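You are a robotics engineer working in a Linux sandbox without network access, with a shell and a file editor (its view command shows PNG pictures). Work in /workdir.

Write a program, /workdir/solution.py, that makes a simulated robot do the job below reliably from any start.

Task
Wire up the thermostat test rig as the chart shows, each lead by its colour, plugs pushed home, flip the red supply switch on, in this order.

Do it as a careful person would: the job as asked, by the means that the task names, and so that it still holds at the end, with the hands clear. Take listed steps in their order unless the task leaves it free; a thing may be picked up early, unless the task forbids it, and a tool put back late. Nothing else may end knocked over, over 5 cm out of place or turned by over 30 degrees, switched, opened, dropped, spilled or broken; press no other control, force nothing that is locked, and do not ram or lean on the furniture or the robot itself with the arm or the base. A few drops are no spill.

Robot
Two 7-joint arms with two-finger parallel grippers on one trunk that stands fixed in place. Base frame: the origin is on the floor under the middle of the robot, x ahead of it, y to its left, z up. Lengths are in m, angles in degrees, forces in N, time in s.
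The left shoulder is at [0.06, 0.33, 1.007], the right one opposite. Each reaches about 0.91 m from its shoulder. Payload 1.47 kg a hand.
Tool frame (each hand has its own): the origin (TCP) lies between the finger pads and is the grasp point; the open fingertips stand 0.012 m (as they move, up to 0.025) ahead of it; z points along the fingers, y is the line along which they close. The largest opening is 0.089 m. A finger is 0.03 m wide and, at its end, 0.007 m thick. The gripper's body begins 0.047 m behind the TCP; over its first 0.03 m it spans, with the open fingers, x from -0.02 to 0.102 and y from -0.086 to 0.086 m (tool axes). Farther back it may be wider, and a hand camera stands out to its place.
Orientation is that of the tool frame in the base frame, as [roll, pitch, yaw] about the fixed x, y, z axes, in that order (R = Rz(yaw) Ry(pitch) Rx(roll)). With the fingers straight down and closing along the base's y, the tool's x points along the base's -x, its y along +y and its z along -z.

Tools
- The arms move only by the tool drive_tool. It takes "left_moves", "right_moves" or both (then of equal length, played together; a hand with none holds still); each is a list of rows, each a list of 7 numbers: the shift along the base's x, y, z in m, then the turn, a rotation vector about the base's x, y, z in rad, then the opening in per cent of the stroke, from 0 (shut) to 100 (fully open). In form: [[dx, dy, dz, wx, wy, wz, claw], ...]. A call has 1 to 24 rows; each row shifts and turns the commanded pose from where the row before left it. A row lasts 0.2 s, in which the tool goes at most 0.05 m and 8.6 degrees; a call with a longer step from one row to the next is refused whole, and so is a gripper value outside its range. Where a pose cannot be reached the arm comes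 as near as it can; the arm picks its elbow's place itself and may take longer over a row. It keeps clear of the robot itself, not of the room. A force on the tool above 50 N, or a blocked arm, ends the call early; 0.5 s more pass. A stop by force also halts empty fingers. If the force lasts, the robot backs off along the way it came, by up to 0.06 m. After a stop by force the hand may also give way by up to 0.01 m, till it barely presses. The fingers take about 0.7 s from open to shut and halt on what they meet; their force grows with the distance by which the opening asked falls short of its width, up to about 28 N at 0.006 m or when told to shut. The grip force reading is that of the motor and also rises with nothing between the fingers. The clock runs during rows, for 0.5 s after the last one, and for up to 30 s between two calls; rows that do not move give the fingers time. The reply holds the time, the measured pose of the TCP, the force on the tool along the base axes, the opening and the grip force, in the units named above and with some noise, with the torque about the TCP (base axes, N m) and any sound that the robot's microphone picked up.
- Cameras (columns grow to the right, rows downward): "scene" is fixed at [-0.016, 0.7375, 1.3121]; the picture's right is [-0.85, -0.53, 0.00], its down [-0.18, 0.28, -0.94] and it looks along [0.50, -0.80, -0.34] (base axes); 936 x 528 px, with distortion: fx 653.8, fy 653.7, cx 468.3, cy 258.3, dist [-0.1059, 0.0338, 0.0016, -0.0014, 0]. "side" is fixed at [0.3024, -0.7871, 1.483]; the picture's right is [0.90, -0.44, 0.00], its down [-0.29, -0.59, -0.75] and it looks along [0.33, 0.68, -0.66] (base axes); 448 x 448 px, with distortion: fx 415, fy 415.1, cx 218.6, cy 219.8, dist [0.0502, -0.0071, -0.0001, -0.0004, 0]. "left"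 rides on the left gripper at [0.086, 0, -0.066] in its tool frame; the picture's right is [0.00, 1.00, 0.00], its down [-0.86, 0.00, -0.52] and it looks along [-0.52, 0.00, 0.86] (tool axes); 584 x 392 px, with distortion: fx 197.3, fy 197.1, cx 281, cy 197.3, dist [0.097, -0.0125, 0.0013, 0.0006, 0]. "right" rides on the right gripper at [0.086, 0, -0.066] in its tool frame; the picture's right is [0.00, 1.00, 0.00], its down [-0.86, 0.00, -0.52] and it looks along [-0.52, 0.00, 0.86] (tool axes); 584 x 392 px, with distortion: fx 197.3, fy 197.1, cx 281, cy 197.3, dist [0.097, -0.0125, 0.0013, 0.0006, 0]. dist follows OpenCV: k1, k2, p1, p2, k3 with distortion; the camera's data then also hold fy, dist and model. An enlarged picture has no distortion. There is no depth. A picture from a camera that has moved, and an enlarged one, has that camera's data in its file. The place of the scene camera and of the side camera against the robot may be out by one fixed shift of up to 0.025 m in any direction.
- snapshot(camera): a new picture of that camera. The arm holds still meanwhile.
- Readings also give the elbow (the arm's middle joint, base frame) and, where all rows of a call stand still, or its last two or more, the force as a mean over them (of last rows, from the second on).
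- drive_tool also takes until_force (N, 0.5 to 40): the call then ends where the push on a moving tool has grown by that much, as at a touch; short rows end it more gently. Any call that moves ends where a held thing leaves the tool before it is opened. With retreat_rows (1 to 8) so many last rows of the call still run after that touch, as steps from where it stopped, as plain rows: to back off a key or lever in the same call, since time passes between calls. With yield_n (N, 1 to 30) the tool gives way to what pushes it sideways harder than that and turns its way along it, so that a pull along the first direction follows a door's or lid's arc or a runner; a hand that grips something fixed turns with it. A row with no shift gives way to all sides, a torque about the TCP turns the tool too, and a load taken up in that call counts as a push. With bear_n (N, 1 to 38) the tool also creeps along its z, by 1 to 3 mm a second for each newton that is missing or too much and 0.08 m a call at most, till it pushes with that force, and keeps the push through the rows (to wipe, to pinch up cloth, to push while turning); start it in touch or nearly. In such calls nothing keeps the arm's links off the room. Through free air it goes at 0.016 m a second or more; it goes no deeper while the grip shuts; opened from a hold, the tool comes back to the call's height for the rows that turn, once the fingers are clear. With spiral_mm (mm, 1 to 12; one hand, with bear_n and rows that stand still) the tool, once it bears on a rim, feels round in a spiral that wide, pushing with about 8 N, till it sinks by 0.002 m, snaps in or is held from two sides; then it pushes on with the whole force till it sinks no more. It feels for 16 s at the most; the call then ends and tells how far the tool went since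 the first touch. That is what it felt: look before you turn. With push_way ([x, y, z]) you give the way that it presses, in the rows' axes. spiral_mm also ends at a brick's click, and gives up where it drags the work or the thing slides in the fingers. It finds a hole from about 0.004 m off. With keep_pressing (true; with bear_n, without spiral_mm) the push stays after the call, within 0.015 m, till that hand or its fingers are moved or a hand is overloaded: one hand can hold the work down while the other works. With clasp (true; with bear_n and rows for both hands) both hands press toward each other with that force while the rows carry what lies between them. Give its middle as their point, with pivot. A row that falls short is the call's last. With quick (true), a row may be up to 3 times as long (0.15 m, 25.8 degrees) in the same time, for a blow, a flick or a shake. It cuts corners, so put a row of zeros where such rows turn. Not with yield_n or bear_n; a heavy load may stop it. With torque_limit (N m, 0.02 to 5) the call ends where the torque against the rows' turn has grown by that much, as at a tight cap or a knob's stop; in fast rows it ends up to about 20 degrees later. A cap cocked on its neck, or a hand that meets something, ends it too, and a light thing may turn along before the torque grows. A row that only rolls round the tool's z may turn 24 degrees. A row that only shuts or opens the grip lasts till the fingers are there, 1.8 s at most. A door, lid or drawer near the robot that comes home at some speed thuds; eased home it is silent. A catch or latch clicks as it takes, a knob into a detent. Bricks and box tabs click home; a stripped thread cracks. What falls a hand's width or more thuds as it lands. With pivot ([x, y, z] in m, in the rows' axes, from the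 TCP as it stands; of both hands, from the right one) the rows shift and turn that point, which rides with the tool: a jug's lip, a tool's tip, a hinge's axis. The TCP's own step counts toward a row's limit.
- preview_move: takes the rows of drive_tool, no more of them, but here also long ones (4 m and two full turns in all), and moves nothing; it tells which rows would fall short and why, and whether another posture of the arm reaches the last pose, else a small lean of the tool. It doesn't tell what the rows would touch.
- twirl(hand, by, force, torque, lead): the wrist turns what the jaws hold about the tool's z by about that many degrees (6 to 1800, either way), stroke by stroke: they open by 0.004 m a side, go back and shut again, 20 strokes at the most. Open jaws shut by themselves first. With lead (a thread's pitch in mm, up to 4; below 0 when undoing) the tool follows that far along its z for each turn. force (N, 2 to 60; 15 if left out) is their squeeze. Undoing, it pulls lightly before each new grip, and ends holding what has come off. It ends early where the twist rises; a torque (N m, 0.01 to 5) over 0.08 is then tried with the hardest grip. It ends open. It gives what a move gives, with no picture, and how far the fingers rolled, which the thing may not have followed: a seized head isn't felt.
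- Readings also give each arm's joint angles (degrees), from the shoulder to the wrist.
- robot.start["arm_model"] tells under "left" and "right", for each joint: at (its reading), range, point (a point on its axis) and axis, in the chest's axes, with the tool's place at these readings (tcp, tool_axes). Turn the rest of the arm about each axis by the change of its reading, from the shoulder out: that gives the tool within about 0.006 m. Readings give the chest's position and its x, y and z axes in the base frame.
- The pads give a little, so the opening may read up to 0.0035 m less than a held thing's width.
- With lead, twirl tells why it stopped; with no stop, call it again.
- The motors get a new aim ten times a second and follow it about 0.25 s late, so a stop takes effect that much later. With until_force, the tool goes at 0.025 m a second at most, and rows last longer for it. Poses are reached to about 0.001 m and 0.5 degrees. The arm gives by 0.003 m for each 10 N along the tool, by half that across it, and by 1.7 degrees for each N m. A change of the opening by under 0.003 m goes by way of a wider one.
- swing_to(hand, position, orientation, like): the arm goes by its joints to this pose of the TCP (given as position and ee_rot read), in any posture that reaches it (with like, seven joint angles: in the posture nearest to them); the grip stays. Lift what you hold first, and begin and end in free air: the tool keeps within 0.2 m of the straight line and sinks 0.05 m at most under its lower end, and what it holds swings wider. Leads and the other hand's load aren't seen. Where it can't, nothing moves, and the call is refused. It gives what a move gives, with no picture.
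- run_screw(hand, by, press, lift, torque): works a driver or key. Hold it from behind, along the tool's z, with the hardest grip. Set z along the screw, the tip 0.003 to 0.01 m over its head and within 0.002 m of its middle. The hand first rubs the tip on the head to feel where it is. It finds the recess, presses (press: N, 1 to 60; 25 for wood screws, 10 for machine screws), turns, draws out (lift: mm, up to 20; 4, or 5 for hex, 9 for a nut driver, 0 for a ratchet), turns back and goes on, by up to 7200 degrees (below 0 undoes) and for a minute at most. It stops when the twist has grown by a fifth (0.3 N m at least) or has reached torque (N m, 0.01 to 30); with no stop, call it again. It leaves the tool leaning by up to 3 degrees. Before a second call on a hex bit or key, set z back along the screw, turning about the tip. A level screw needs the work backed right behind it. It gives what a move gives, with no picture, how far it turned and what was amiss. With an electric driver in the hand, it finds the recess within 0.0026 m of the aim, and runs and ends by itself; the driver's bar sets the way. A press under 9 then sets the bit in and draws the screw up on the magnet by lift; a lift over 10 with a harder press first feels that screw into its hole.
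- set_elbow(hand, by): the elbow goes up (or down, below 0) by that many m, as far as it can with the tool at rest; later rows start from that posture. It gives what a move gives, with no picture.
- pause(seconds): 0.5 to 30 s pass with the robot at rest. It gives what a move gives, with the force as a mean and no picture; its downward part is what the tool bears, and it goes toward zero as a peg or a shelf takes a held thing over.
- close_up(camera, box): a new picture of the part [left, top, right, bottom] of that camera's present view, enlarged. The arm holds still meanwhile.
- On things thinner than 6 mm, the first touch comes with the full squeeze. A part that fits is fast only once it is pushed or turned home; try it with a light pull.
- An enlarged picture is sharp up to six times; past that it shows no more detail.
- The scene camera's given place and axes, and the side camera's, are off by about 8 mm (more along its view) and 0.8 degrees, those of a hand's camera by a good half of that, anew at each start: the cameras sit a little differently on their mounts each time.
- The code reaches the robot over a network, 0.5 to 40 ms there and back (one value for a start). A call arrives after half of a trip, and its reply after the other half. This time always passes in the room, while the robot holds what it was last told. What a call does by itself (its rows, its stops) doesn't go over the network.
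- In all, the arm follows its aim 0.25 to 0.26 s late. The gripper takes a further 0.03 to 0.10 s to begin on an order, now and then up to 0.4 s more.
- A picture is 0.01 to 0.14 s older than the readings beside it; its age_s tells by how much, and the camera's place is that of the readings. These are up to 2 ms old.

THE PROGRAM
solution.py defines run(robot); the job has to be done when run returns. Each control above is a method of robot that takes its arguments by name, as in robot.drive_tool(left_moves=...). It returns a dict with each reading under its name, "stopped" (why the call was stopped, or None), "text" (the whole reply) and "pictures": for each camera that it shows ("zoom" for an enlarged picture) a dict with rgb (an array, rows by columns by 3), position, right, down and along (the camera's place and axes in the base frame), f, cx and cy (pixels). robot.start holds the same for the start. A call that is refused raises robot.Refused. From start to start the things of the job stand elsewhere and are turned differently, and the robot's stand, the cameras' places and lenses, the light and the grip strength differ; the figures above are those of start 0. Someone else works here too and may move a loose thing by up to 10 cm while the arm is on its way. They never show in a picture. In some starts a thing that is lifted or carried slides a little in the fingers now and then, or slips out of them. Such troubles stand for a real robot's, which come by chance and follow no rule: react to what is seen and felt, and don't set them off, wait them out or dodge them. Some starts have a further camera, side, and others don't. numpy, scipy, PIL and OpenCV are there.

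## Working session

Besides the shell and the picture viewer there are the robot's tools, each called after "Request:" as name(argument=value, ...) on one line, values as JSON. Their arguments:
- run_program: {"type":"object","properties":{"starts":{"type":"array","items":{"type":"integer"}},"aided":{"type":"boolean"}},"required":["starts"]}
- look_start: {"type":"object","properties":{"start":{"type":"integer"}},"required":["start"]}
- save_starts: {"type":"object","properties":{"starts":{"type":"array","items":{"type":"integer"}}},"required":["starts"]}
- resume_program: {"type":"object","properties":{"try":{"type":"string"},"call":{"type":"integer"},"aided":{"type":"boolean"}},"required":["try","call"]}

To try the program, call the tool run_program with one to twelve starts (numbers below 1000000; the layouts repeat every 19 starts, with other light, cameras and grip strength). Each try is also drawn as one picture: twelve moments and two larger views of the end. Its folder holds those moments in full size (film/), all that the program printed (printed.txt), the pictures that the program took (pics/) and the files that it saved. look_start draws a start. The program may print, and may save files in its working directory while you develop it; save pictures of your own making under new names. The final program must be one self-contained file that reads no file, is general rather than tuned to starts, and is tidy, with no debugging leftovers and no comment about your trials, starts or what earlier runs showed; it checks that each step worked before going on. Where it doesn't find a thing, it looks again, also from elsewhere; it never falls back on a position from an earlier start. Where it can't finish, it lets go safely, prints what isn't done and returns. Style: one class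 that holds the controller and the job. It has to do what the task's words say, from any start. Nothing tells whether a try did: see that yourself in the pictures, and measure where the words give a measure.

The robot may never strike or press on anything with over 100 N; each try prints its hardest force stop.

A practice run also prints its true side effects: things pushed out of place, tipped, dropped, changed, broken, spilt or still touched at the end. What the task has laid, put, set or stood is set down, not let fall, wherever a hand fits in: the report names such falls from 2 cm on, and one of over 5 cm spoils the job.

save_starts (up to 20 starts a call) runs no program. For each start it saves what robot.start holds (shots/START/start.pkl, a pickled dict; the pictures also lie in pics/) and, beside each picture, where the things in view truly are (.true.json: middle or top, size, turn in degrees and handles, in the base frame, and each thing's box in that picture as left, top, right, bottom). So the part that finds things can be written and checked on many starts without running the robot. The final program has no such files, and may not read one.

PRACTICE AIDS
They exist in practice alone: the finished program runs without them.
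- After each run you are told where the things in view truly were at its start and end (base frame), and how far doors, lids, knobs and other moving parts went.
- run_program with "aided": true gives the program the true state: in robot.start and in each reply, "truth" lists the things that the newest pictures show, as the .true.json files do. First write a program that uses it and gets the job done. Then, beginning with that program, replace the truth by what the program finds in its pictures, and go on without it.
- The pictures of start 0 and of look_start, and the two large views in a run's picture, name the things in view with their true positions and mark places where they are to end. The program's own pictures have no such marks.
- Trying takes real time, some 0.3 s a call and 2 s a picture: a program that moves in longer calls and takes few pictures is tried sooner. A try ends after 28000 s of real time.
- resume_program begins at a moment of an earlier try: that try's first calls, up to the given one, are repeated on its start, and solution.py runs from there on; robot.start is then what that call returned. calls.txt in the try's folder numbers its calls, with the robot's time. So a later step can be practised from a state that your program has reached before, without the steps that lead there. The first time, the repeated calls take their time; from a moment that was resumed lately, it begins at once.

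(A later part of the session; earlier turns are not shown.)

```bash
cd /workdir && sed -n 1,420p core.py
```

```text
"""Wire the thermostat test rig as its chart shows, then switch the supply on.

All places are in the rig's frame: the origin is the mouth of the thermostat's HEAT socket, x points
into the rig, y to the left along the row of sockets and z up. A tool pose is (x, y, z, yaw, pitch,
lean): yaw is the heading of the hand (not wrapped, so it also tells how the wrist is wound), pitch
tips the fingers toward that heading and lean tips them to its left. Lengths are in m, angles in
degrees.
"""
from itertools import product
from types import SimpleNamespace as Record

import cv2
import numpy as np
from scipy.ndimage import gaussian_filter1d
from scipy.optimize import least_squares, minimize
from scipy.spatial import cKDTree
from scipy.spatial.transform import Rotation

# The rig.
SOCKET_Y = {"12 V SUPPLY": 0.223, "PROBE": 0.132, "thermostat POWER": 0.066, "thermostat PROBE": 0.033,
            "thermostat HEAT": 0.0, "thermostat COOL": -0.033, "thermostat ALARM": -0.066,
            "HEATER": -0.137, "FAN": -0.220, "ALARM": -0.297}
CHART_ROWS = [("12 V SUPPLY", "thermostat POWER"), ("PROBE", "thermostat PROBE"), ("thermostat HEAT", "HEATER"),
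              ("thermostat COOL", "FAN"), ("thermostat ALARM", "ALARM")]
CHART_PITCH = 0.034
# In this order the finished loops cover the fewest plugs that still wait, and no two leads are hooked together.
ORDER = ["thermostat ALARM", "thermostat COOL", "thermostat HEAT", "12 V SUPPLY", "thermostat POWER",
         "PROBE", "thermostat PROBE", "HEATER", "FAN", "ALARM"]
TABLE_Z = -0.046
ROCKER_ON = np.array([0.041, 0.223, 0.044])
LAMP = np.array([0.041, 0.251, 0.0325])
SOLIDS = np.array([  # x, y and z ranges: board, supply, probe and cap, thermostat, heater, fan, alarm and beacon
    [-0.007, 0.125, -0.335, 0.287, -0.046, -0.034], [0, 0.105, 0.176, 0.270, -0.034, 0.032],
    [0, 0.055, 0.105, 0.159, -0.034, 0.027], [0.004, 0.050, 0.109, 0.155, 0.027, 0.056],
    [0, 0.100, -0.085, 0.085, -0.034, 0.031], [0, 0.085, -0.171, -0.103, -0.034, 0.047],
    [0, 0.075, -0.255, -0.185, -0.034, 0.030], [0, 0.055, -0.324, -0.269, -0.034, 0.027],
    [0.010, 0.044, -0.313, -0.280, 0.027, 0.070]])
PATCHES = [  # x, y and z ranges with their colour, by which the rig is told from its surroundings
    ((0.010, 0.060), (0.250, 0.262), (0.032, 0.032), (215, 213, 213)),
    ((0.022, 0.038), (0.220, 0.226), (0.042, 0.042), (215, 55, 45)),
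    ((0, 0), (0.190, 0.256), (-0.022, -0.008), (150, 148, 148)),
    ((0.018, 0.036), (0.123, 0.141), (0.052, 0.052), (215, 205, 165)),
    ((0, 0), (0.115, 0.149), (-0.022, -0.008), (165, 148, 108)),
    ((0.028, 0.088), (0.052, 0.075), (0.030, 0.030), (68, 68, 72)),
    ((0.028, 0.088), (-0.075, -0.052), (0.030, 0.030), (68, 68, 72)),
    ((0.062, 0.068), (-0.009, 0.009), (0.034, 0.034), (60, 140, 225)),
    ((0, 0), (-0.072, 0.072), (-0.022, -0.008), (40, 42, 44)),
    ((0, 0), (-0.160, -0.114), (-0.022, -0.008), (85, 85, 88)),
    ((0, 0), (-0.244, -0.196), (-0.022, -0.008), (40, 80, 88)),
    ((0, 0), (-0.314, -0.280), (-0.022, -0.008), (175, 170, 168)),
    ((0.020, 0.028), (-0.301, -0.293), (0.045, 0.058), (205, 125, 30)),
    ((-0.006, -0.006), (-0.320, 0.270), (-0.038, -0.036), (170, 130, 80)),
    ((-0.024, -0.018), (-0.320, 0.270), (-0.046, -0.046), (150, 153, 155))]

# The leads: each colour's hue, its spread and its saturation, and the shape of plugs and cables.
INKS = {"red": (1.0, 12.0, 0.95), "orange": (29.0, 15.0, 0.80), "green": (122.0, 25.0, 0.50), "blue": (221.0, 25.0, 0.75)}
COLOURS = [*INKS, "white"]
PIN = {**dict.fromkeys(INKS, 0.009), "white": 0.014}
BODY = np.array([0.015, 0.0061, 0.0061])  # half sizes
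ROUNDING = 0.0019
CABLE = 0.0046
LEAD = 0.444  # from the centre of one plug to that of the other
SEATED = 0.0025  # a plug that seems to stand out by more than this is not home
LYING_Z = TABLE_Z + BODY[2]
DROOP = 0.185  # length over which a cable comes down from its socket to the table, as seen on the map

# The hands.
HANDS = {"left": 1, "right": -1}
DOWN = np.diag([-1.0, 1.0, -1.0])
LENS = np.array([0.0868, 0.0, -0.066])
STROKE = 0.0889
TIP = 0.025
FINGER = 0.015  # half width
CARRY_Z = 0.007
TUG = 5.0  # a lead that takes more force than this to move is caught

# The map of the table, 1 mm to the pixel, the places from which it is made, the table's corners and those of
# the part where things are laid.
MAP_X = np.arange(-0.330, -0.004, 0.001)
MAP_Y = np.arange(-0.420, 0.380, 0.001)
VANTAGES = [((-0.31, -0.02, 0.33), 6.0), ((-0.23, 0.05, 0.35), -3.0), ((-0.33, -0.09, 0.30), 7.0),
            ((-0.27, -0.02, 0.27), 0.0)]  # the camera's place and the hand's pitch
TABLE = np.array([[-0.275, -0.38], [0.5, 0.305]])
WORK_AREA = np.array([[-0.22, -0.31], [-0.075, 0.265]])


def turn(yaw, pitch=0.0, lean=0.0):
    """Axes of a thing with that heading, nose raised by pitch and rolled by lean."""
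    return Rotation.from_euler("ZXY", [yaw, lean, -pitch], degrees=True).as_matrix()


def tool_axes(pose):
    return turn(*pose[3:]) @ DOWN


def shifted(pose, x=0.0, y=0.0, z=0.0):
    return pose + [x, y, z, 0, 0, 0]


def raised(pose, by):
    """The pose taken up in the plane in which its fingers lean."""
    return shifted(pose, *turn(pose[3], 0.0, pose[5])[:, 2] * by)


def wrap(angle):
    return (angle + 180.0) % 360.0 - 180.0


def length(vectors):
    return np.linalg.norm(vectors, axis=-1)


def unit(vectors):
    return vectors / np.maximum(length(vectors), 1e-9)[..., None]


def grid(xs, ys, zs):
    return np.stack(np.meshgrid(xs, ys, zs, indexing="ij"), axis=-1).squeeze()


def project(view, points):
    """Pixels at which a view shows the points."""
    local = (points - view.eye) @ view.axes
    depth = np.maximum(local[..., 2], 1e-3)
    x, y = local[..., 0] / depth, local[..., 1] / depth
    k1, k2, p1, p2, k3 = view.dist
    r2 = np.minimum(x * x + y * y, 5.0)
    gain = 1 + r2 * (k1 + r2 * (k2 + r2 * k3))
    u = x * gain + 2 * p1 * x * y + p2 * (r2 + 2 * x * x)
    v = y * gain + p1 * (r2 + 2 * y * y) + 2 * p2 * x * y
    return np.stack([u, v], axis=-1) * view.focal + view.middle


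def sample(view, image, points):
    """Values of an image of that view at a two-dimensional array of points; NaN outside it."""
    pixels = project(view, points).astype(np.float32)
    return cv2.remap(image, pixels, None, cv2.INTER_LINEAR, borderValue=(np.nan,) * 4)


def at_height(eye, points, z):
    """The points at height z that an eye sees in line with the given ones."""
    rays = points - eye
    return eye + rays * ((z - eye[2]) / rays[..., 2])[..., None]


def map_points(mask):
    return np.column_stack([MAP_X[rows], MAP_Y[columns], np.full(len(rows), LYING_Z)])


def map_values(image, points):
    cells = ((points[None, :, 1::-1] - [MAP_Y[0], MAP_X[0]]) / 0.001).astype(np.float32)
    return cv2.remap(image, cells, None, cv2.INTER_LINEAR)[0]


def outside(points, area):
    """How far the points lie outside an area, seen from above."""
    return length(points[..., :2] - np.clip(points[..., :2], *area))


def crowding(points, places, radius):
    """How many of the points lie within radius of each place, seen from above."""
    return cKDTree(points[:, :2]).query_ball_point(places[..., :2], radius, return_length=True)


def likeness(rgb, colour, sheen=0.0):
    """How much each pixel looks like a lead of that colour: 0 to 1, or for white its neutral brightness.

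    sheen is the share of its saturation that a colour may have lost to the light from above.
    """
    red, green, blue = np.moveaxis(rgb, -1, 0)
    a, b = red - (green + blue) / 2, (green - blue) * 0.866
    hue, saturation = np.degrees(np.arctan2(b, a)), np.hypot(a, b) / (rgb.mean(axis=-1) * 1.5 + 12)
    if colour == "white":
        return (rgb.mean(axis=-1) * np.clip(1.3 - saturation / 0.25, 0, 1)).astype(np.float32)
    own_hue, spread, own_saturation = INKS[colour]
    near = np.clip(1.5 - np.abs(wrap(hue - own_hue)) / spread, 0, 1)
    return (near * np.clip((saturation / (own_saturation * (1 - sheen)) - 0.2) / 0.6, 0, 1)).astype(np.float32)


def background(image, size=45):
    """The local median of an image with values from 0 to 255."""
    return cv2.medianBlur(np.clip(image, 0, 255).astype(np.uint8), size).astype(np.float32)


class RigWirer:
    """Drives both arms through the job."""

    def __init__(self, robot):
        self.robot = robot
        self.state = dict(robot.start)
        self.rig = np.zeros(4)  # x, y, z and yaw in the base frame
        self.mount = {hand: np.zeros(6) for hand in HANDS}  # shift and turn of each camera on its hand
        self.tint = {hand: np.ones(3, np.float32) for hand in HANDS}
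        self.yaw = {hand: 0.0 for hand in HANDS}
        self.gap = {hand: STROKE for hand in HANDS}
        self.colour = {}  # socket -> colour of the lead that belongs there
        self.filled = set()  # sockets with a plug in them
        self.home = set()  # those of them whose plug is known to be fully in
        self.tries = dict.fromkeys(SOCKET_Y, 0)
        self.balked = {}  # socket -> where its plug lay when a grip on it failed
        self.switched_on = False

    # ---------------------------------------------------------------- moving

    def note(self, text):
        print(f"[{self.state['time']:6.1f} s] {text}")

    def call(self, control, **arguments):
        reply = getattr(self.robot, control)(**arguments)
        self.state.update(reply)
        return reply

    def heard(self, sound):
        return any("heard" in line and sound in line for line in self.state["text"].splitlines())

    def pose(self, hand):
        back = turn(self.rig[3]).T
        place = back @ (np.array(self.state[f"{hand}_position"]) - self.rig[:3])
        axes = back @ Rotation.from_euler("xyz", self.state[f"{hand}_ee_rot"], degrees=True).as_matrix()
        yaw, lean, dip = Rotation.from_matrix(axes @ DOWN).as_euler("ZXY", degrees=True)
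        return np.array([*place, self.yaw[hand] + wrap(yaw - self.yaw[hand]), -dip, lean])

    def width(self, hand):
        return self.state[f"{hand}_grip_width"]

    def is_at(self, hand, goal, within=0.005, angle=3.0):
        error = self.pose(hand) - goal
        return length(error[:3]) < within and np.abs(error[3:]).max() < angle

    def steps(self, start, waypoints, step, swing):
        """Poses from start through the waypoints, at most step and swing apart."""
        poses = [start]
        for goal in waypoints:
            change = np.asarray(goal, float) - poses[-1]
            angle = np.hypot(change[3], change[4]) + abs(change[5])
            count = int(max(1, np.ceil(length(change[:3]) / step), np.ceil(angle / swing)))
            poses += list(poses[-1] + np.outer(np.arange(1, count + 1) / count, change))
        return poses

    def rows(self, hand, poses):
        base = turn(self.rig[3])
        claw = float(np.clip(100 * self.gap[hand] / STROKE, 0, 100))
        rows = [[*(base @ (b[:3] - a[:3])).tolist(),
                 *(base @ Rotation.from_matrix(tool_axes(b) @ tool_axes(a).T).as_rotvec()).tolist(), claw]
                for a, b in zip(poses, poses[1:])]
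        return {f"{hand}_moves": rows}

    def move(self, hand, *waypoints, step=0.045, swing=8.0, rest=0, **options):
        """Takes a hand through the waypoints. Returns why it stopped early, if it did."""
        poses = self.steps(self.pose(hand), waypoints, step, swing)
        poses += poses[-1:] * rest
        for first in range(0, len(poses) - 1, 24):
            part = poses[first:first + 25]
            reply = self.call("drive_tool", **self.rows(hand, part), **options)
            self.yaw[hand] = (part[0][3] + part[-1][3]) / 2
            self.yaw[hand] = self.pose(hand)[3]
            if reply["stopped"]:
                return reply["stopped"]
        return None

    def settle(self, hand, goal):
        """Corrects what is left of the arm's error at a goal."""
        for _ in range(3):
            if self.is_at(hand, goal, 0.0007, 0.7):
                break
            self.move(hand, goal)

    def set_gap(self, hand, gap):
        self.gap[hand] = gap
        self.move(hand, self.pose(hand), rest=2)

    def reaches(self, hand, waypoints):
        """Whether the hand can go through the waypoints; the other hand is parked for that."""
        self.make_room(hand)
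        poses = self.steps(self.pose(hand), waypoints, 0.5, 60.0)
        try:
            return "fall short" not in self.robot.preview_move(**self.rows(hand, poses))["text"]
        except self.robot.Refused:
            return False

    def travel(self, hand, goal):
        """Takes an empty hand up, then to a pose in free air, with the arm in an easy posture."""
        if self.is_at(hand, goal):
            return
        pose = self.pose(hand)
        if pose[2] < 0.04:
            self.move(hand, raised(pose, 0.04 - pose[2]))
        self.gap[hand] = STROKE
        if pose[2] < 0.14 or pose[0] > -0.10 or self.width(hand) < 0.08:
            self.move(hand, [min(pose[0], -0.12), pose[1], max(pose[2], 0.15), *pose[3:5], 0.0])
        side, rig = HANDS[hand], self.rig
        place = rig[:3] + turn(rig[3]) @ goal[:3]
        bearing = float(np.degrees(np.arctan2(0.33 - side * place[1], place[0] - 0.06)))
        roll = float(np.clip(bearing - 180 + side * (goal[3] + rig[3]), -170, 170))
        angles = Rotation.from_matrix(turn(rig[3]) @ tool_axes(goal)).as_euler("xyz", degrees=True)
        try:
            self.call("swing_to", hand=hand, position=place.tolist(), orientation=angles.tolist(),
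                      like=[bearing, -10, 0, 120, 0, 70, roll])
            self.yaw[hand] = goal[3]
        except self.robot.Refused:
            self.move(hand, goal)

    def park(self, hand):
        self.travel(hand, np.array([-0.22, 0.465 * HANDS[hand] - 0.015, 0.20, 70.0 * HANDS[hand], 0.0, 0.0]))

    def make_room(self, hand):
        self.park("right" if hand == "left" else "left")

    def hand_points(self, gap):
        """Points on the outside of a hand, in its tool frame."""
        half = gap / 2
        points = [(x, half + 0.007, z) for x in (-FINGER, FINGER) for z in (TIP, 0.01, -0.005)]
        for t, x in product(np.linspace(0, 1, 14), (-0.009, 0.009)):
            points.append((x, half + 0.0145 + 0.0375 * t, 0.018 - 0.065 * t))
            points.append((x, half + 0.052 - half * t, -0.047 - 0.030 * t))
        points += [(x * wide, y, z) for x in (-1, 0, 1) for y in (0, 0.025, 0.052)
                   for wide, z in ((0.021, -0.047), (0.030, -0.080), (0.038, -0.115))]
        points += [(x, y, z) for x in (0.070, 0.086, 0.103) for y in (0, 0.015) for z in (-0.049, -0.083)]
        points += [(-0.063, y, -0.080) for y in (0, 0.019)]
        points = np.array(points)
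        return np.vstack([points, points * [1, -1, 1]])

    def clearance(self, pose, gap):
        """Distance of the hand from the rig and from the plugs that are in."""
        plugs = [[-0.055, 0, SOCKET_Y[s] - 0.006, SOCKET_Y[s] + 0.006, -0.006, 0.006] for s in self.filled]
        solids = np.vstack([SOLIDS, *plugs])
        points = (pose[:3] + self.hand_points(gap) @ tool_axes(pose).T)[:, None]
        return length(np.maximum(np.maximum(solids[:, ::2] - points, points - solids[:, 1::2]), 0)).min()

    # ---------------------------------------------------------------- looking

    def place_view(self, view):
        """Sets a view's eye and axes in the rig's frame."""
        back, mount = turn(self.rig[3]).T, self.mount[view.hand]
        view.eye = back @ (view.nominal_eye + view.nominal_axes @ mount[:3] - self.rig[:3])
        view.axes = back @ view.nominal_axes @ Rotation.from_rotvec(mount[3:]).as_matrix()
        return view

    def make_view(self, hand, picture):
        tool = Rotation.from_euler("xyz", self.state[f"{hand}_ee_rot"], degrees=True).as_matrix()
        dist = picture.get("dist")
        view = Record(hand=hand, rgb=picture["rgb"].astype(np.float32) / self.tint[hand],
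                      nominal_eye=self.state[f"{hand}_position"] + tool @ LENS,
                      nominal_axes=np.column_stack([picture[key] for key in ("right", "down", "along")]),
                      focal=np.array([picture["f"], picture.get("fy", picture["f"])]),
                      middle=np.array([picture["cx"], picture["cy"]]), dist=np.zeros(5) if dist is None else dist)
        return self.place_view(view)

    def look(self, hand, at=None, span=None):
        """A picture by a hand's camera: all of it, or span pixels wide about a point."""
        if at is None:
            return self.make_view(hand, self.call("snapshot", camera=hand)["pictures"][hand])
        first = self.robot.start["pictures"][hand]
        lens, pose = self.make_view(hand, first), self.pose(hand)
        first_tool = Rotation.from_euler("xyz", self.robot.start[f"{hand}_ee_rot"], degrees=True).as_matrix()
        lens.nominal_axes = turn(self.rig[3]) @ tool_axes(pose) @ first_tool.T @ lens.nominal_axes
        middle = project(self.place_view(lens), np.asarray(at, float))
        size = np.array(first["rgb"].shape[1::-1], float)
        half = size * span / size[0] / 2
        middle = np.clip(middle, half, size - half)
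        box = [int(round(edge)) for edge in (*(middle - half), *(middle + half))]
        return self.make_view(hand, self.call("close_up", camera=hand, box=box)["pictures"]["zoom"])

    def balance(self, view):
        """Takes the camera's colour cast out of this view and later ones, by the grey of the table."""
        table = sample(view, view.rgb, grid(np.linspace(-0.24, -0.02, 45), np.linspace(-0.3, 0.26, 60), [TABLE_Z]))
        table = table[np.isfinite(table).all(axis=-1) & (table * self.tint[view.hand] < 250).all(axis=-1)] + 1
        if len(table) > 50:
            cast = np.median(table / table.mean(axis=-1, keepdims=True), axis=0)
            view.rgb /= cast
            self.tint[view.hand] = self.tint[view.hand] * cast
        return view

    def eye_pose(self, eye, yaw=0.0, pitch=0.0, lean=0.0):
        """The tool pose that puts the hand's camera at a point."""
        return np.array([*(eye - turn(yaw, pitch, lean) @ DOWN @ LENS), yaw, pitch, lean])

    def aimed_pose(self, point, distance, yaw=0.0, pitch=0.0, lean=0.0):
        """The tool pose whose camera has a point in its middle, clear of the fingers."""
        along = turn(yaw, pitch, lean) @ DOWN @ [-0.517, 0.0, 0.856]
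        return self.eye_pose(point - distance * along, yaw, pitch, lean)

    # ---------------------------------------------------------------- the rig and its chart

    def match_rig(self, views):
        """The rig's place (x, y, z, yaw) whose patches of colour best fit the views, and how well."""
        points = np.array([p for *ranges, _ in PATCHES for p in (
            np.array(ranges)[:, 0] + np.ptp(ranges, axis=1) * [[0, 0, 0], [1, 0.33, 1], [0, 0.67, 0.5], [1, 1, 0]])])

        def features(rgb):
            log = np.log(rgb + 15)
            mean = log.mean(axis=-1, keepdims=True)
            values = mean + 2.5 * (log - mean)
            values = values - values.mean(axis=-2, keepdims=True)
            values = values.reshape(*values.shape[:-2], -1)
            return values / (length(values)[..., None] + 1.0)

        wanted = features(np.repeat([patch[3] for patch in PATCHES], 4, axis=0).astype(np.float32))
        images = [cv2.GaussianBlur(view.rgb, (0, 0), 1.2) for view in views]

        def fit(places, yaw):
            spots = (places[:, None] + points @ turn(yaw).T).astype(np.float32)
            return np.mean([features(np.nan_to_num(sample(view, image, spots), nan=120.0)) @ wanted
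                            for view, image in zip(views, images)], axis=0)

        found = []
        for z, yaw in product((0.755, 0.785, 0.815), range(-20, 21, 4)):
            places = grid(np.arange(0.48, 0.84, 0.01), np.arange(-0.36, 0.24, 0.012), [z]).reshape(-1, 3)
            scores = fit(places, yaw)
            found.append((scores.max(), [*places[scores.argmax()], yaw]))
        polished = [minimize(lambda p: -fit(p[None, :3], p[3])[0], guess, method="Nelder-Mead", options={
            "initial_simplex": np.vstack([guess, guess + np.diag([0.008, 0.008, 0.008, 2])]), "xatol": 3e-4})
            for _, guess in sorted(found, reverse=True)[:4]]
        best = min(polished, key=lambda result: result.fun)
        return best.x, -best.fun

    def find_rig(self):
        """Finds the rig roughly. Till then, places are in the base frame."""
        matches = []
```

```bash
cd /workdir && sed -n 420,900p core.py
```

```text
        matches = []
        for x, y in ((0.42, -0.04), (0.46, -0.16), (0.38, 0.06)):
            for hand in sorted(HANDS, key=lambda hand: HANDS[hand] * (self.pose(hand)[1] - y)):
                self.move(hand, [x, y + 0.15 * HANDS[hand], 1.06, 0, 14, 0])
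            matches.append(self.match_rig([self.look(hand) for hand in HANDS]))
            if matches[-1][1] > 0.6:
                break
        place, score = max(matches, key=lambda match: match[1])
        if score < 0.45:
            raise RuntimeError("the rig was not found")
        self.rig = place

    def find_rings(self, view, sockets, within):
        """Where the view shows the mouths of these sockets, as points on the rig's face."""
        step = 0.00025 if within < 0.01 else 0.0004
        span = np.arange(-within, within + step, step)
        bright = np.log(view.rgb.mean(axis=-1) + 15)
        spokes = np.array([[0, np.cos(a), np.sin(a)] for a in np.radians(np.arange(0, 360, 15))])
        scores = {}
        for socket in sockets:
            radius = 0.0022 if "PROBE" in socket else 0.0032
            spots = grid([0], SOCKET_Y[socket] + span, span)
            contrast = [sample(view, bright, spots + spoke * (radius + 0.0002))
                        - sample(view, bright, spots + spoke * (radius - 0.0009)) for spoke in spokes]
            surround = [sample(view, bright, spots + spoke * (radius + out)) for spoke in spokes for out in (0.0017, 0.003)]
            if np.isfinite(surround).all():
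                lettering = np.maximum(np.std(surround, axis=0) - 0.05, 0) * (within > 0.004)
                scores[socket] = (np.sort(contrast, axis=0)[:16].mean(axis=0) - 2 * lettering, spots, radius)
        if not scores:
            return {}
        slack = np.ones((17, 17), np.uint8)
        together = sum(cv2.dilate(np.minimum(score, 0.4), slack) for score, _, _ in scores.values())
        plateau = cv2.dilate((together > together.max() - 0.02).astype(np.uint8), slack)
        rings = {}
        for socket, (score, spots, radius) in scores.items():
            peak = np.unravel_index(np.argmax(score * plateau), score.shape)
            if score[peak] < 0.15:
                continue
            centre, radii = spots[peak], radius + np.linspace(-0.001, 0.0007, 35)
            for _ in range(3):
                profiles = np.exp(sample(view, bright, centre + spokes[:, None] * radii[:, None]))
                rise = np.maximum(np.nan_to_num(np.gradient(profiles, axis=1)), 0) ** 2 + 1e-9
                edges = (rise * radii).sum(axis=1) / rise.sum(axis=1)
                centre = centre + 2 * (edges - edges.mean()) @ spokes / len(spokes)
            rings[socket] = centre
        return rings

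    def socket_views(self, hand):
        """Views of the row of sockets by a hand's camera, from one side after another."""
        side = HANDS[hand]
        target = np.array([0.0, np.clip(-self.rig[1], 0.075, 0.17) if hand == "left" else -0.04, 0.0])
        self.make_room(hand)
        self.travel(hand, np.array([-0.14, target[1], 0.16, 10.0 * side, 10.0, 0.0]))
        stances = [(0.22, 5, 15, 0), (0.19, 45, 22, 0), (0.19, 0, 28, 0), (0.20, 5, 2, 0), (0.20, 25, 12, 20),
                   (0.20, -15, 18, -15), (0.24, 20, 20, 0), (0.24, 0, 10, 0), (0.21, 25, 30, 0), (0.21, -10, 30, 10)]
        for distance, yaw, pitch, lean in stances:
            poses = (self.aimed_pose(target, distance, side * yaw, pitch + more, side * lean) for more in (0, 8, 16))
            pose = next((pose for pose in poses if self.clearance(pose, STROKE) > 0.025 and pose[2] > 0.06
                         and self.reaches(hand, [pose])), None)
            if pose is not None:
                self.move(hand, pose, rest=1)
                yield self.balance(self.look(hand, target, 300))

    def calibrate(self):
        """Fits the cameras' mounts and the rig's place to the sockets as both hands see them."""
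        rough, values, sightings = self.rig, np.zeros(16), []
        prior = np.array(([0.006] * 3 + [0.008] * 3) * 2 + [0.02] * 3 + [3.0])

        def errors(values):
            self.mount, self.rig = dict(zip(HANDS, values[:12].reshape(2, 6))), rough + values[12:]
            misses = [(project(self.place_view(view), sockets) - pixels).ravel() / view.focal[0] / 0.0006
                      for view, sockets, pixels in sightings]
            return np.concatenate(misses + [values / prior])

        for hand in HANDS:
            count = 0
            for view in self.socket_views(hand):
                rings = self.find_rings(view, SOCKET_Y, 0.007 if count > 1 else 0.016)
                if len(rings) >= 3:
                    count += 1
                    sightings.append((view, np.array([[0, SOCKET_Y[socket], 0] for socket in rings]),
                                      project(view, np.array(list(rings.values())))))
                    values = least_squares(errors, values, loss="soft_l1", x_scale=prior).x
                    misfit = np.median(np.abs(errors(values)))
                if count == 6:
                    break
            if count < 3 or misfit > 3:
                raise RuntimeError(f"the {hand} camera did not find the sockets")

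    def chart_colours(self, view):
        """The colours of the chart's rows from the top down, or None if the view does not show them clearly."""
        heights, ys = np.arange(0.24, -0.03, -0.001), np.arange(0.22, -0.24, -0.002)
        slope = turn(0.0, 60.0)
        rgb = np.nan_to_num(sample(view, view.rgb, [0.188, 0, 0] + grid(heights, ys, [0]) @ slope.T))
        bars = {ink: cv2.blur(likeness(rgb, ink), (55, 5)) for ink in INKS}
        column = np.argmax(sum(bar.max(axis=0) for bar in bars.values()))
        tops = {ink: bar[:, column].argmax() for ink, bar in bars.items()}
        rows = {ink: (top - min(tops.values())) * 0.001 / CHART_PITCH for ink, top in tops.items()}
        taken = {round(row): ink for ink, row in rows.items() if abs(row - round(row)) < 0.3
                 and bars[ink][tops[ink], column] > 0.25}
        if len(taken) < len(INKS) or max(taken) >= len(CHART_ROWS):
            return None
        colours = [taken.get(row, "white") for row in range(len(CHART_ROWS))]
        if colours[-1] == "white":  # white is first or last: the dark panel beside the rows tells which
            below = max(tops.values()) + round(CHART_PITCH / 0.001)
            panel = rgb[below - 8:below + 9, max(column - 65, 0):max(column - 45, 1)]
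            if not panel.size or np.median(panel) > 0.55 * np.percentile(rgb, 85):
                colours = colours[-1:] + colours[:-1]
        return colours

    def read_chart(self):
        for hand, eye, pitch in (("right", (-0.10, -0.03, 0.24), 38), ("right", (-0.14, -0.12, 0.20), 42),
                                 ("left", (-0.12, 0.06, 0.28), 34), ("left", (-0.16, 0.10, 0.20), 42)):
            self.make_room(hand)
            self.travel(hand, self.eye_pose(eye, 0.0, pitch))
            colours = self.chart_colours(self.look(hand, [0.245, -0.02, 0.10], 300))
            if colours:
                self.colour = {socket: colour for row, colour in zip(CHART_ROWS, colours) for socket in row}
                for row, colour in zip(CHART_ROWS, colours):
                    self.note(f"chart: {colour} joins {' and '.join(row)}")
                return
        raise RuntimeError("the chart could not be read")

    def partner(self, socket):
        """The socket for the other end of the same lead."""
        return next(other for row in CHART_ROWS if socket in row for other in row if other != socket)

    def side(self, socket):
        """1 for the left socket of a lead, -1 for the right one."""
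        return 1 if SOCKET_Y[socket] > SOCKET_Y[self.partner(socket)] else -1

    # ---------------------------------------------------------------- fitting a plug's model

    def outline(self, plug, eye):
        """Points on a plug's silhouette and the ways outward from them, in the plug's own frame."""
        eye = plug.axes.T @ (eye - plug.centre)
        inner, points, ways = BODY - ROUNDING, [], []
        tail = np.outer(np.linspace(-0.034, -0.015, 12), [1, 0, 0]) - eye
        for along, first, second in product(range(3), (-1, 1), (-1, 1)):
            i, j = (along + 1) % 3, (along + 2) % 3
            if (first * eye[i] > inner[i]) == (second * eye[j] > inner[j]):
                continue
            edge = np.zeros((14, 3))
            edge[:, along] = np.linspace(-1, 1, len(edge)) * (inner[along] + 0.0004)
            edge[:, i], edge[:, j] = first * inner[i], second * inner[j]
            way = unit(np.cross(edge[0] - eye, np.eye(3)[along]))
            way *= np.sign(way[i] * first + way[j] * second)
            edge += ROUNDING * way
            free = length(np.cross(unit(edge - eye)[:, None], tail)).min(axis=1) > 0.0038
            points += list(edge[free])
            ways += [way] * int(free.sum())
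        return np.array(points), np.array(ways)

    def fit_plug(self, guess, views, spread, ranges=(0.003, 0.002, 0.0012, 0.001)):
        """Moves a plug's model till its outline lies on its edges in the views.

        spread tells how far the guess may be out along and about its own axes. The result's support is
        the share of the outline that is borne out, in the view where that is least; its end_support is
        that share on the plug's two ends.
        """
        plug = Record(**vars(guess))
        spread = np.r_[spread[:3], np.radians(spread[3:])]
        white = guess.colour == "white"
        images = [likeness(view.rgb, guess.colour) for view in views]
        if white:
            top = guess.centre + grid(np.linspace(-0.014, 0.014, 9), [-0.003, 0, 0.003], [0.004]) @ guess.axes.T
            images = [image * 2 / np.nanmax(sample(view, image, top), initial=40) for view, image in zip(views, images)]
        for reach in ranges:
            offsets = np.arange(-reach, reach + 1e-6, 0.0001)
            slopes, misses, seen, origin = [], [], [], []
            for number, (view, image) in enumerate(zip(views, images)):
                points, ways = self.outline(plug, view.eye)
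                lines = plug.centre + (points[:, None] + ways[:, None] * offsets[:, None]) @ plug.axes.T
                blur = max(0.00025, 0.6 * length(plug.centre - view.eye) / view.focal[0]) / 0.0001
                fall = -gaussian_filter1d(np.nan_to_num(sample(view, image, lines)), blur, order=1, mode="nearest")
                if white:
                    fall = np.maximum(fall, -0.6 * fall)
                best = np.argmax(fall * (1 - 0.4 * (offsets / reach) ** 2), axis=1)
                slopes.append(np.hstack([ways, np.cross(points, ways)]))
                misses.append(offsets[best])
                seen.append(fall[np.arange(len(best)), best] * blur > (0.025 if white else 0.04))
                origin.append(np.full(len(best), number))
            slopes, misses, seen, origin = map(np.concatenate, (slopes, misses, seen, origin))
            strayed = np.r_[plug.axes.T @ (plug.centre - guess.centre),
                            Rotation.from_matrix(guess.axes.T @ plug.axes).as_rotvec()]
            weights = seen / 0.001 ** 2
            for _ in range(8):
                normal = slopes.T @ (slopes * weights[:, None]) + np.diag(spread ** -2.0)
                change = np.linalg.solve(normal, slopes.T @ (weights * misses) - strayed / spread ** 2)
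                left = misses - slopes @ change
                weights = seen / 0.0005 ** 2 / (1 + (left / (reach / 4)) ** 2)
            plug.centre = plug.centre + plug.axes @ change[:3]
            plug.axes = plug.axes @ Rotation.from_rotvec(change[3:]).as_matrix()
        borne = seen & (np.abs(left) < 0.0006)
        ends = np.abs(slopes[:, 0]) > 0.3
        plug.support = min(borne[origin == number].mean() for number in range(len(views)))
        plug.end_support = borne[ends].sum() / max(ends.sum(), 1)
        plug.heading = np.degrees(np.arctan2(plug.axes[1, 0], plug.axes[0, 0]))
        plug.rise = np.degrees(np.arcsin(plug.axes[2, 0]))
        return plug

    def search_plug(self, guess, views, spread, shifts):
        """The best of the fits that begin at several shifts along the plug's axis."""
        fits = [self.fit_plug(Record(colour=guess.colour, centre=guess.centre + shift * guess.axes[:, 0],
                                     axes=guess.axes), views, spread) for shift in shifts]
        return max(fits, key=lambda plug: plug.support + plug.end_support - 15 * length(plug.centre - guess.centre))

    # ---------------------------------------------------------------- surveying the table

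    def map_leads(self, views):
        """For each colour, a map of where a left and a right view from one place show it over the table."""
        left, right = (sample(view, view.rgb, grid(MAP_X, MAP_Y, [LYING_Z])) for view in views)
        rgb = np.where((MAP_Y > views[0].eye[1])[:, None], left, right)
        rgb = np.where(np.isfinite(rgb), rgb, np.fmax(left, right))
        rgb = np.where(np.isfinite(rgb), rgb, np.nanmedian(rgb))
        maps, sheen = {}, np.interp(np.median(rgb[70:300, 100:700]), [150, 240], [0.25, 0.48])
        for ink in INKS:
            own = likeness(rgb, ink, sheen)
            board = cv2.morphologyEx(own, cv2.MORPH_OPEN, np.ones((1, 101), np.uint8)) * (MAP_X > -0.022)[:, None]
            bench = cv2.morphologyEx(own, cv2.MORPH_OPEN, np.ones((71, 1), np.uint8)) * (MAP_Y < -0.34)
            ground = np.max([background(255 * own) / 255, board, bench], axis=0)
            maps[ink] = np.clip((own - 1.3 * ground) / np.maximum(1 - ground, 0.3), 0, 1)
        neutral, table = likeness(rgb, "white"), background(rgb.mean(axis=-1))
        inked = cv2.dilate(np.max(list(maps.values()), axis=0), np.ones((7, 7), np.uint8)) > 0.4
        grey = np.where(inked, np.maximum(neutral, table), neutral)
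        ridge = cv2.morphologyEx(grey, cv2.MORPH_TOPHAT, cv2.getStructuringElement(cv2.MORPH_ELLIPSE, (21, 21)))
        rise = np.clip(255 - table, 0, 0.25 * table)
        brighter = (neutral - np.maximum(table, 0.85 * np.median(table)) - 0.25 * rise + 4) / (0.5 * rise + 3)
        maps["white"] = np.clip(np.minimum(brighter, ridge / (0.5 * rise + 12) - 0.2), 0, 1).astype(np.float32)
        return maps

    def spot_plugs(self, maps, colour):
        """Places and headings on the maps that look like a plug of that colour, the likeliest first."""
        own = maps[colour]
        hopeful = np.maximum(own, 0.55 * np.max([maps[other] for other in COLOURS if other != colour], axis=0))
        crowd = cv2.blur(own, (9, 9))
        cells = np.argwhere(cv2.dilate(crowd, np.ones((9, 9), np.uint8))[::2, ::2] > 0.6) * 2
        if not len(cells):
            return []
        cells = cells[np.argsort(-crowd[tuple(cells.T)])[:4000]]

        def mean(image, axes, us, vs):
            spots = (cells[:, None] + (grid(us, vs, [0]).reshape(-1, 3) @ axes.T)[:, :2])[..., ::-1].astype(np.float32)
            return cv2.remap(image, spots, None, cv2.INTER_LINEAR).mean(axis=1)
< truncated lines 245-250 >
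...wn, axes, [20, 23, 27, 32], [-4, 0, 4])
                          - 0.3 * mean(own, axes, [-21, -24], [-7, 7])
                          + 0.4 * mean(hopeful, axes, [-19, -22, -25, -29], [-1, 1]))
        scores, found = np.array(scores), []
        while len(found) < 4 and scores.max() > 0.75:
            way, cell = np.unravel_index(scores.argmax(), scores.shape)
            found.append(Record(colour=colour, centre=np.array([MAP_X[cells[cell, 0]], MAP_Y[cells[cell, 1]], LYING_Z]),
                                axes=turn(headings[way]), score=scores.max(), beyond=0.0))
            scores[:, length(cells - cells[cell]) < 22] = 0
        return found

    def trace_cable(self, maps, colour, start, goals):
        """Follows a lead over the maps for its whole length, keeping the likeliest courses at each step.

        The start and each of the goals at which it may end have a centre, a heading out of the lead and the
        length of lead beyond them. Returns points 2 mm apart, and the goal that was reached or None.
        """
        step, bends = 0.006, np.radians([0, -6, 6, -14, 14, -25, 25, -40, 40, -60, 60])
        hidden = np.max([maps[other] for other in COLOURS if other != colour], axis=0)
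        evidence = cv2.GaussianBlur(np.maximum(maps[colour], 0.55 * hidden), (0, 0), 0.8)
        angles = np.radians(start.heading + 180) + np.linspace(-0.5, 0.5, 5).repeat(5)
        paths = (start.centre[:2] + np.tile(np.linspace(-0.004, 0.004, 5), 5)[:, None]
                 * turn(start.heading)[:2, 1])[:, None]
        costs, endings = np.zeros(len(paths)), []
        for run in start.beyond + np.arange(step, LEAD + 0.04, step):
            parents = np.arange(len(paths)).repeat(len(bends))
            angles = (angles[:, None] + bends).ravel()
            strides = step * np.column_stack([np.cos(angles), np.sin(angles)])
            tips = paths[parents, -1] + strides
            misfit = 1 - (map_values(evidence, tips) + map_values(evidence, tips - strides / 2)) / 2
            misfit = np.where(outside(tips, TABLE) > 0, np.minimum(misfit, 0.5), misfit)
            costs = (costs[:, None] + 1.2 * bends ** 2).ravel() + misfit
            order = np.argsort(costs)
            cells = np.column_stack([tips / 0.003, angles % (2 * np.pi) / 0.25]).round() @ [1e6, 1e2, 1]
            kept = order[np.sort(np.unique(cells[order], return_index=True)[1])[:500]]
            paths, angles = np.concatenate([paths[parents[kept]], tips[kept, None]], axis=1), angles[kept]
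            costs = costs[kept] + 0.7 * (length(paths[:, :-4] - paths[:, -1:]) < 0.004).any(axis=1)
            if abs(run - LEAD) <= step / 2:
                endings.append((costs.min() + 9, paths[costs.argmin()], None))
            for goal in goals:
                total = (costs + ((run + goal.beyond - LEAD) / 0.035) ** 2
                         + (length(paths[:, -1] - goal.centre[:2]) / 0.005) ** 2
                         + (wrap(np.degrees(angles) - goal.heading) / 35) ** 2)
                endings.append((total.min(), paths[total.argmin()], goal))
        _, path, goal = min(endings, key=lambda ending: ending[0])
        marks = np.arange(0, len(path) - 1, 0.002 / step)
        line = np.column_stack([np.interp(marks, np.arange(len(path)), values) for values in path.T])
        line = gaussian_filter1d(line, 2.0, axis=0, mode="nearest")
        return np.column_stack([line, np.full(len(line), LYING_Z)]), goal

    def find_lead(self, colour, views, maps):
        """A lead as the maps show it: the line of its cable, the loose plugs at its ends and points all over its top.

        The line begins at a socket if the lead is plugged in. track is that line as it lies on the map,
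        and shown tells how well the lead's own colour is seen along it.
        """
        eye, own = views[0].eye, maps[colour]
        sockets = [socket for socket in ORDER if socket in self.filled and self.colour[socket] == colour]
        boots = [Record(centre=at_height(eye, np.array([-0.045, SOCKET_Y[socket], 0.0]), LYING_Z), heading=0.0,
                        beyond=0.03) for socket in sockets]
        fits = [self.fit_plug(guess, [views[int(guess.centre[1] < eye[1])]], [0.004, 0.004, 0.0007, 3, 2, 10])
                for guess in (self.spot_plugs(maps, colour) if len(sockets) < 2 else [])]
        plugs = [plug for plug in fits if plug.support > 0.3 and not outside(plug.centre, TABLE) > 0.02
                 and all(length(plug.centre - boot.centre) > 0.025 for boot in boots)]
        plugs.sort(key=lambda plug: -plug.score - plug.support)
        lead = Record(colour=colour, sockets=sockets, plugs=[None, None], line=None, points=map_points(own > 0.5))
        if not boots + plugs:
            lead.points = at_height(eye, lead.points, TABLE_Z + CABLE)
            return lead
        start, *goals = boots + plugs
        line, goal = self.trace_cable(maps, colour, start, goals)
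        goal = goal or next((plug for plug in plugs if plug is not start and plug.support > 0.7), None)
        lead.plugs = [None if sockets else start, goal if len(sockets) < 2 else None]
        along = np.arange(len(line)) * 0.002
        from_socket = np.min([np.full(len(line), DROOP), *[along, along[::-1]][:len(sockets)]], axis=0)
        lift = (-TABLE_Z - CABLE / 2) * (1 + np.cos(np.pi * from_socket / DROOP)) / 2
        apart, nearest = cKDTree(line).query(lead.points)
        on_line = apart < 0.018
        heights = TABLE_Z + CABLE + lift[nearest] * on_line
        lead.points = at_height(eye, lead.points, heights)[on_line | (colour != "white")]
        for plug in filter(None, lead.plugs):
            lead.points[self.over(plug, lead.points, 0.001), 2] = LYING_Z + BODY[2]
        lead.line = at_height(eye, line, TABLE_Z + CABLE / 2 + lift)
        lead.track, lead.shown = line, map_values(own, line)
        return lead

    def passes_under(self, lead, other):
        """For each point of a lead's line, whether the other lead crosses on top of it there."""
        apart, nearest = cKDTree(other.track).query(lead.track)
        return (apart < 0.0035) & (lead.shown < np.minimum(0.85, other.shown[nearest]))

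    def over(self, plug, points, margin):
        """Which of the points lie on a plug's footprint."""
        return (np.abs((points - plug.centre) @ turn(plug.heading))[:, :2] < BODY[:2] + margin).all(axis=1)

    def shows_plug(self, views, socket):
        """Whether a survey's views show the colour of its lead where the plug in a socket would be."""
        view, colour = views[int(SOCKET_Y[socket] < views[0].eye[1])], self.colour[socket]
        image = likeness(view.rgb, colour, 0.4)
        top = grid(np.linspace(-0.026, -0.008, 8), SOCKET_Y[socket] + np.array([-0.002, 0, 0.002]), [0.004])
        return np.median(np.nan_to_num(sample(view, image, top))) > (0.8 * np.median(image) if colour == "white" else 0.4)

    def survey(self, hand, attempt):
        """Looks down on the table, from another place at each attempt. Returns the leads by colour."""
        eye, pitch = VANTAGES[attempt % len(VANTAGES)]
        self.make_room(hand)
        self.travel(hand, self.eye_pose(eye, 5.0 * HANDS[hand], pitch))
        views = [self.balance(self.look(hand, [-0.185, -0.02 + 0.19 * side, LYING_Z], 325)) for side in (1, -1)]
        for socket in sorted(self.filled):
            if not self.shows_plug(views, socket):
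                self.inspect(socket)
        maps = self.map_leads(views)
        return {colour: self.find_lead(colour, views, maps) for colour in COLOURS}

    def free_end(self, leads, socket):
        """The end of a lead that is meant for a socket.

        It has the plug (None if it is not seen), the cable's line from there on and the points of all else.
        snare tells how far along that line it is last held down by a plugged lead on the far side of the
        socket; uppermost are the sockets of loose ends that lie across it there.
        """
        lead, side = leads[self.colour[socket]], self.side(socket)
        others = [other for other in leads.values() if other is not lead]
        end = Record(socket=socket, plug=None, line=lead.line, snare=0.0, uppermost=[], tied=bool(lead.sockets),
                     clutter=np.vstack([other.points for other in others]))
        if lead.line is None:
            return end
        way = -1 if lead.sockets or side * (lead.line[-1, 1] - lead.line[0, 1]) > 0 else 1
        end.line, end.shown, end.plug = lead.line[::way], lead.shown[::way], lead.plugs[::way][0]
        beyond = side * (end.line[:, 1] - SOCKET_Y[socket]) > 0.04
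        for other in others:
            if other.sockets:
                held = np.flatnonzero(beyond & self.passes_under(lead, other)[::way])
                end.snare = max(end.snare, 0.002 * held.max(initial=0))
                if other.plugs[1] and (length(end.line[held] - other.plugs[1].centre) < 0.12).any():
                    end.uppermost.append(self.partner(other.sockets[0]))
        if end.plug:
            local = (lead.points - end.plug.centre) @ turn(end.plug.heading)
            own_loop = (np.abs(local[:, 1]) > 0.0115) & (local[:, 0] > -0.028)
            around = np.vstack([end.clutter, lead.points[own_loop]])
            around = around[length(around - end.plug.centre) < 0.09]
            on_top = self.over(end.plug, around, -0.001)
            around[on_top, 2] = np.maximum(around[on_top, 2], LYING_Z + BODY[2] + CABLE)
            end.plug.around = around
        return end

    # ---------------------------------------------------------------- planning a grip

    def grasp_pose(self, plug, grip):
        """The tool pose at which the open fingers stand on either side of a plug."""
        pitch = np.radians(grip.pitch)
        frame = turn(plug.heading, 0.0, grip.lean)
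        pose = np.array([*plug.centre, plug.heading, grip.pitch, grip.lean])
        pose[:3] += frame[:, 0] * (BODY[0] - grip.nose - TIP * np.sin(pitch) - FINGER * np.cos(pitch))
        tips = grid([-FINGER, FINGER], [-grip.gap / 2 - 0.007, grip.gap / 2 + 0.007], [TIP]).reshape(-1, 3)
        lowest = (pose[:3] + tips @ tool_axes(pose).T)[:, 2].min()
        floor = max(TABLE_Z + grip.lift, plug.centre[2] - 0.009)
        return raised(pose, (floor - lowest) / frame[2, 2])

    def judge_grip(self, plug, grip):
        """Fills in a grip's pose, the share of the plug's side that it holds and what is in its way."""
        grip.pose = self.grasp_pose(plug, grip)
        axes = tool_axes(grip.pose)
        side = grid(np.linspace(-0.014, 0.014, 15), [0], np.linspace(-0.0055, 0.0055, 12)).reshape(-1, 3)
        side = (plug.centre + side @ turn(plug.heading, 0.0, grip.lean).T - grip.pose[:3]) @ axes
        grip.hold = np.mean((np.abs(side[:, 0]) < FINGER) & (side[:, 2] < TIP))
        x, y, z = ((plug.around - grip.pose[:3]) @ axes).T
        level = (np.abs(x) < FINGER + 0.001) & (z < TIP + 0.0003)
        pinched = level & (np.abs(y) < grip.gap / 2 + 0.002)
        trodden = level & ~pinched & (np.abs(y) < grip.gap / 2 + np.where(z < TIP - 0.006, 0.0155, 0.008))
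        grip.hindrance = (3 * pinched.sum() + 0.4 * trodden.sum()) / 60.0
        grip.firm = abs(grip.lean) <= 9 and grip.hold > 0.24
        grip.cost = (grip.hindrance + 6 * max(0.0, 0.6 - grip.hold) + 0.03 * abs(grip.lean)
                     + 0.02 * abs(grip.pitch - 11) + 40 * (0.023 - grip.gap))
        return grip

    def grips(self, plug):
        """The ways to take a plug by its body that keep the hand off the rig, the best first."""
        found = []
        for pitch, gap, lift in product((5, 11, 18, 26), (0.023, 0.018), (0.001, 0.0053)):
            for lean in sorted(range(-30, 31, 3), key=abs):
                grip = Record(pitch=pitch, gap=gap, lift=lift, lean=lean, nose=0.004)
                if self.clearance(self.grasp_pose(plug, grip), gap) > 0.003:
                    found.append(self.judge_grip(plug, grip))
                    break
        return sorted((grip for grip in found if grip.hold > 0.12), key=lambda grip: grip.cost)

    def in_hand(self, plug, pose):
        """A plug's centre and axes in the frame of the tool at that pose."""
        axes = tool_axes(pose)
        return Record(colour=plug.colour, centre=axes.T @ (plug.centre - pose[:3]), axes=axes.T @ plug.axes)

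    def at_pose(self, held, pose):
        axes = tool_axes(pose)
        return Record(colour=held.colour, centre=pose[:3] + axes @ held.centre, axes=axes @ held.axes)

    def holding_pose(self, held, centre, yaw):
        """The tool pose that holds a plug level with its centre at a point."""
        pitch = np.degrees(np.arctan2(held.axes[2, 0], -held.axes[0, 0]))
        return np.array([*(centre - turn(yaw, pitch) @ DOWN @ held.centre), yaw, pitch, 0.0])

    def before(self, socket):
        """Where the centre of a plug is held with its pin a little in front of its socket."""
        return np.array([-BODY[0] - PIN[self.colour[socket]] - 0.016, SOCKET_Y[socket], 0.0])

    def way_to_grasp(self, grasp):
        """Two waypoints that lead down to a grasp: one high up, which sees it from the side, and one just above."""
        axes = turn(grasp[3])
        aside = axes[:, 1] * np.sign(axes[:2, 1] @ ([-0.17, -0.02] - grasp[:2]) + 1e-9)
        high = self.eye_pose(grasp[:3] - 0.045 * axes[:, 0] + 0.10 * aside + [0, 0, 0.16], grasp[3], grasp[4])
        high[0] = min(high[0], -0.085)
        return [high, raised(grasp, 0.032)]

    def way_to_place(self, held, start, centre):
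        """Waypoints that carry a plug from a pose to a point, low, but over the cables that leave the rig."""
        yaw, now = 360.0 * round(start[3] / 360.0), self.at_pose(held, start).centre
        low, high = sorted([now[1], centre[1]])
        crosses = any(low - 0.025 < SOCKET_Y[socket] < high + 0.025 for socket in self.filled)
        lane = min(-0.13 if crosses else -0.075, centre[0])
        lifted = raised(start, np.clip(CARRY_Z - now[2], 0.0, 0.018))
        clear = np.array([min(lifted[0], lane), lifted[1] + np.clip(centre[1] - now[1], -0.015, 0.015),
                          start[2] + CARRY_Z - now[2], *start[3:5], 0.0])
        hover = centre[0] - (0.012 if centre[2] > LYING_Z + 0.01 else 0.0)
        stations = [[lane, centre[1], CARRY_Z], [hover, centre[1], CARRY_Z], centre]
        return [lifted, clear] + [self.holding_pose(held, np.array(station), yaw) for station in stations]

    def resting_places(self, end):
        """Free places to lay a plug down pointing at the rig: near its socket, halfway there and where it is."""
        places = grid(np.arange(-0.17, -0.05, 0.004), np.arange(*WORK_AREA[:, 1], 0.004), [LYING_Z]).reshape(-1, 3)
        crowd = crowding(end.clutter, places, 0.027) / 60.0
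        ys = np.linspace(SOCKET_Y[end.socket], end.plug.centre[1], 3)
        return [places[np.argmin(crowd + 25 * length(places - [-0.08, y, LYING_Z]))] for y in ys]
```

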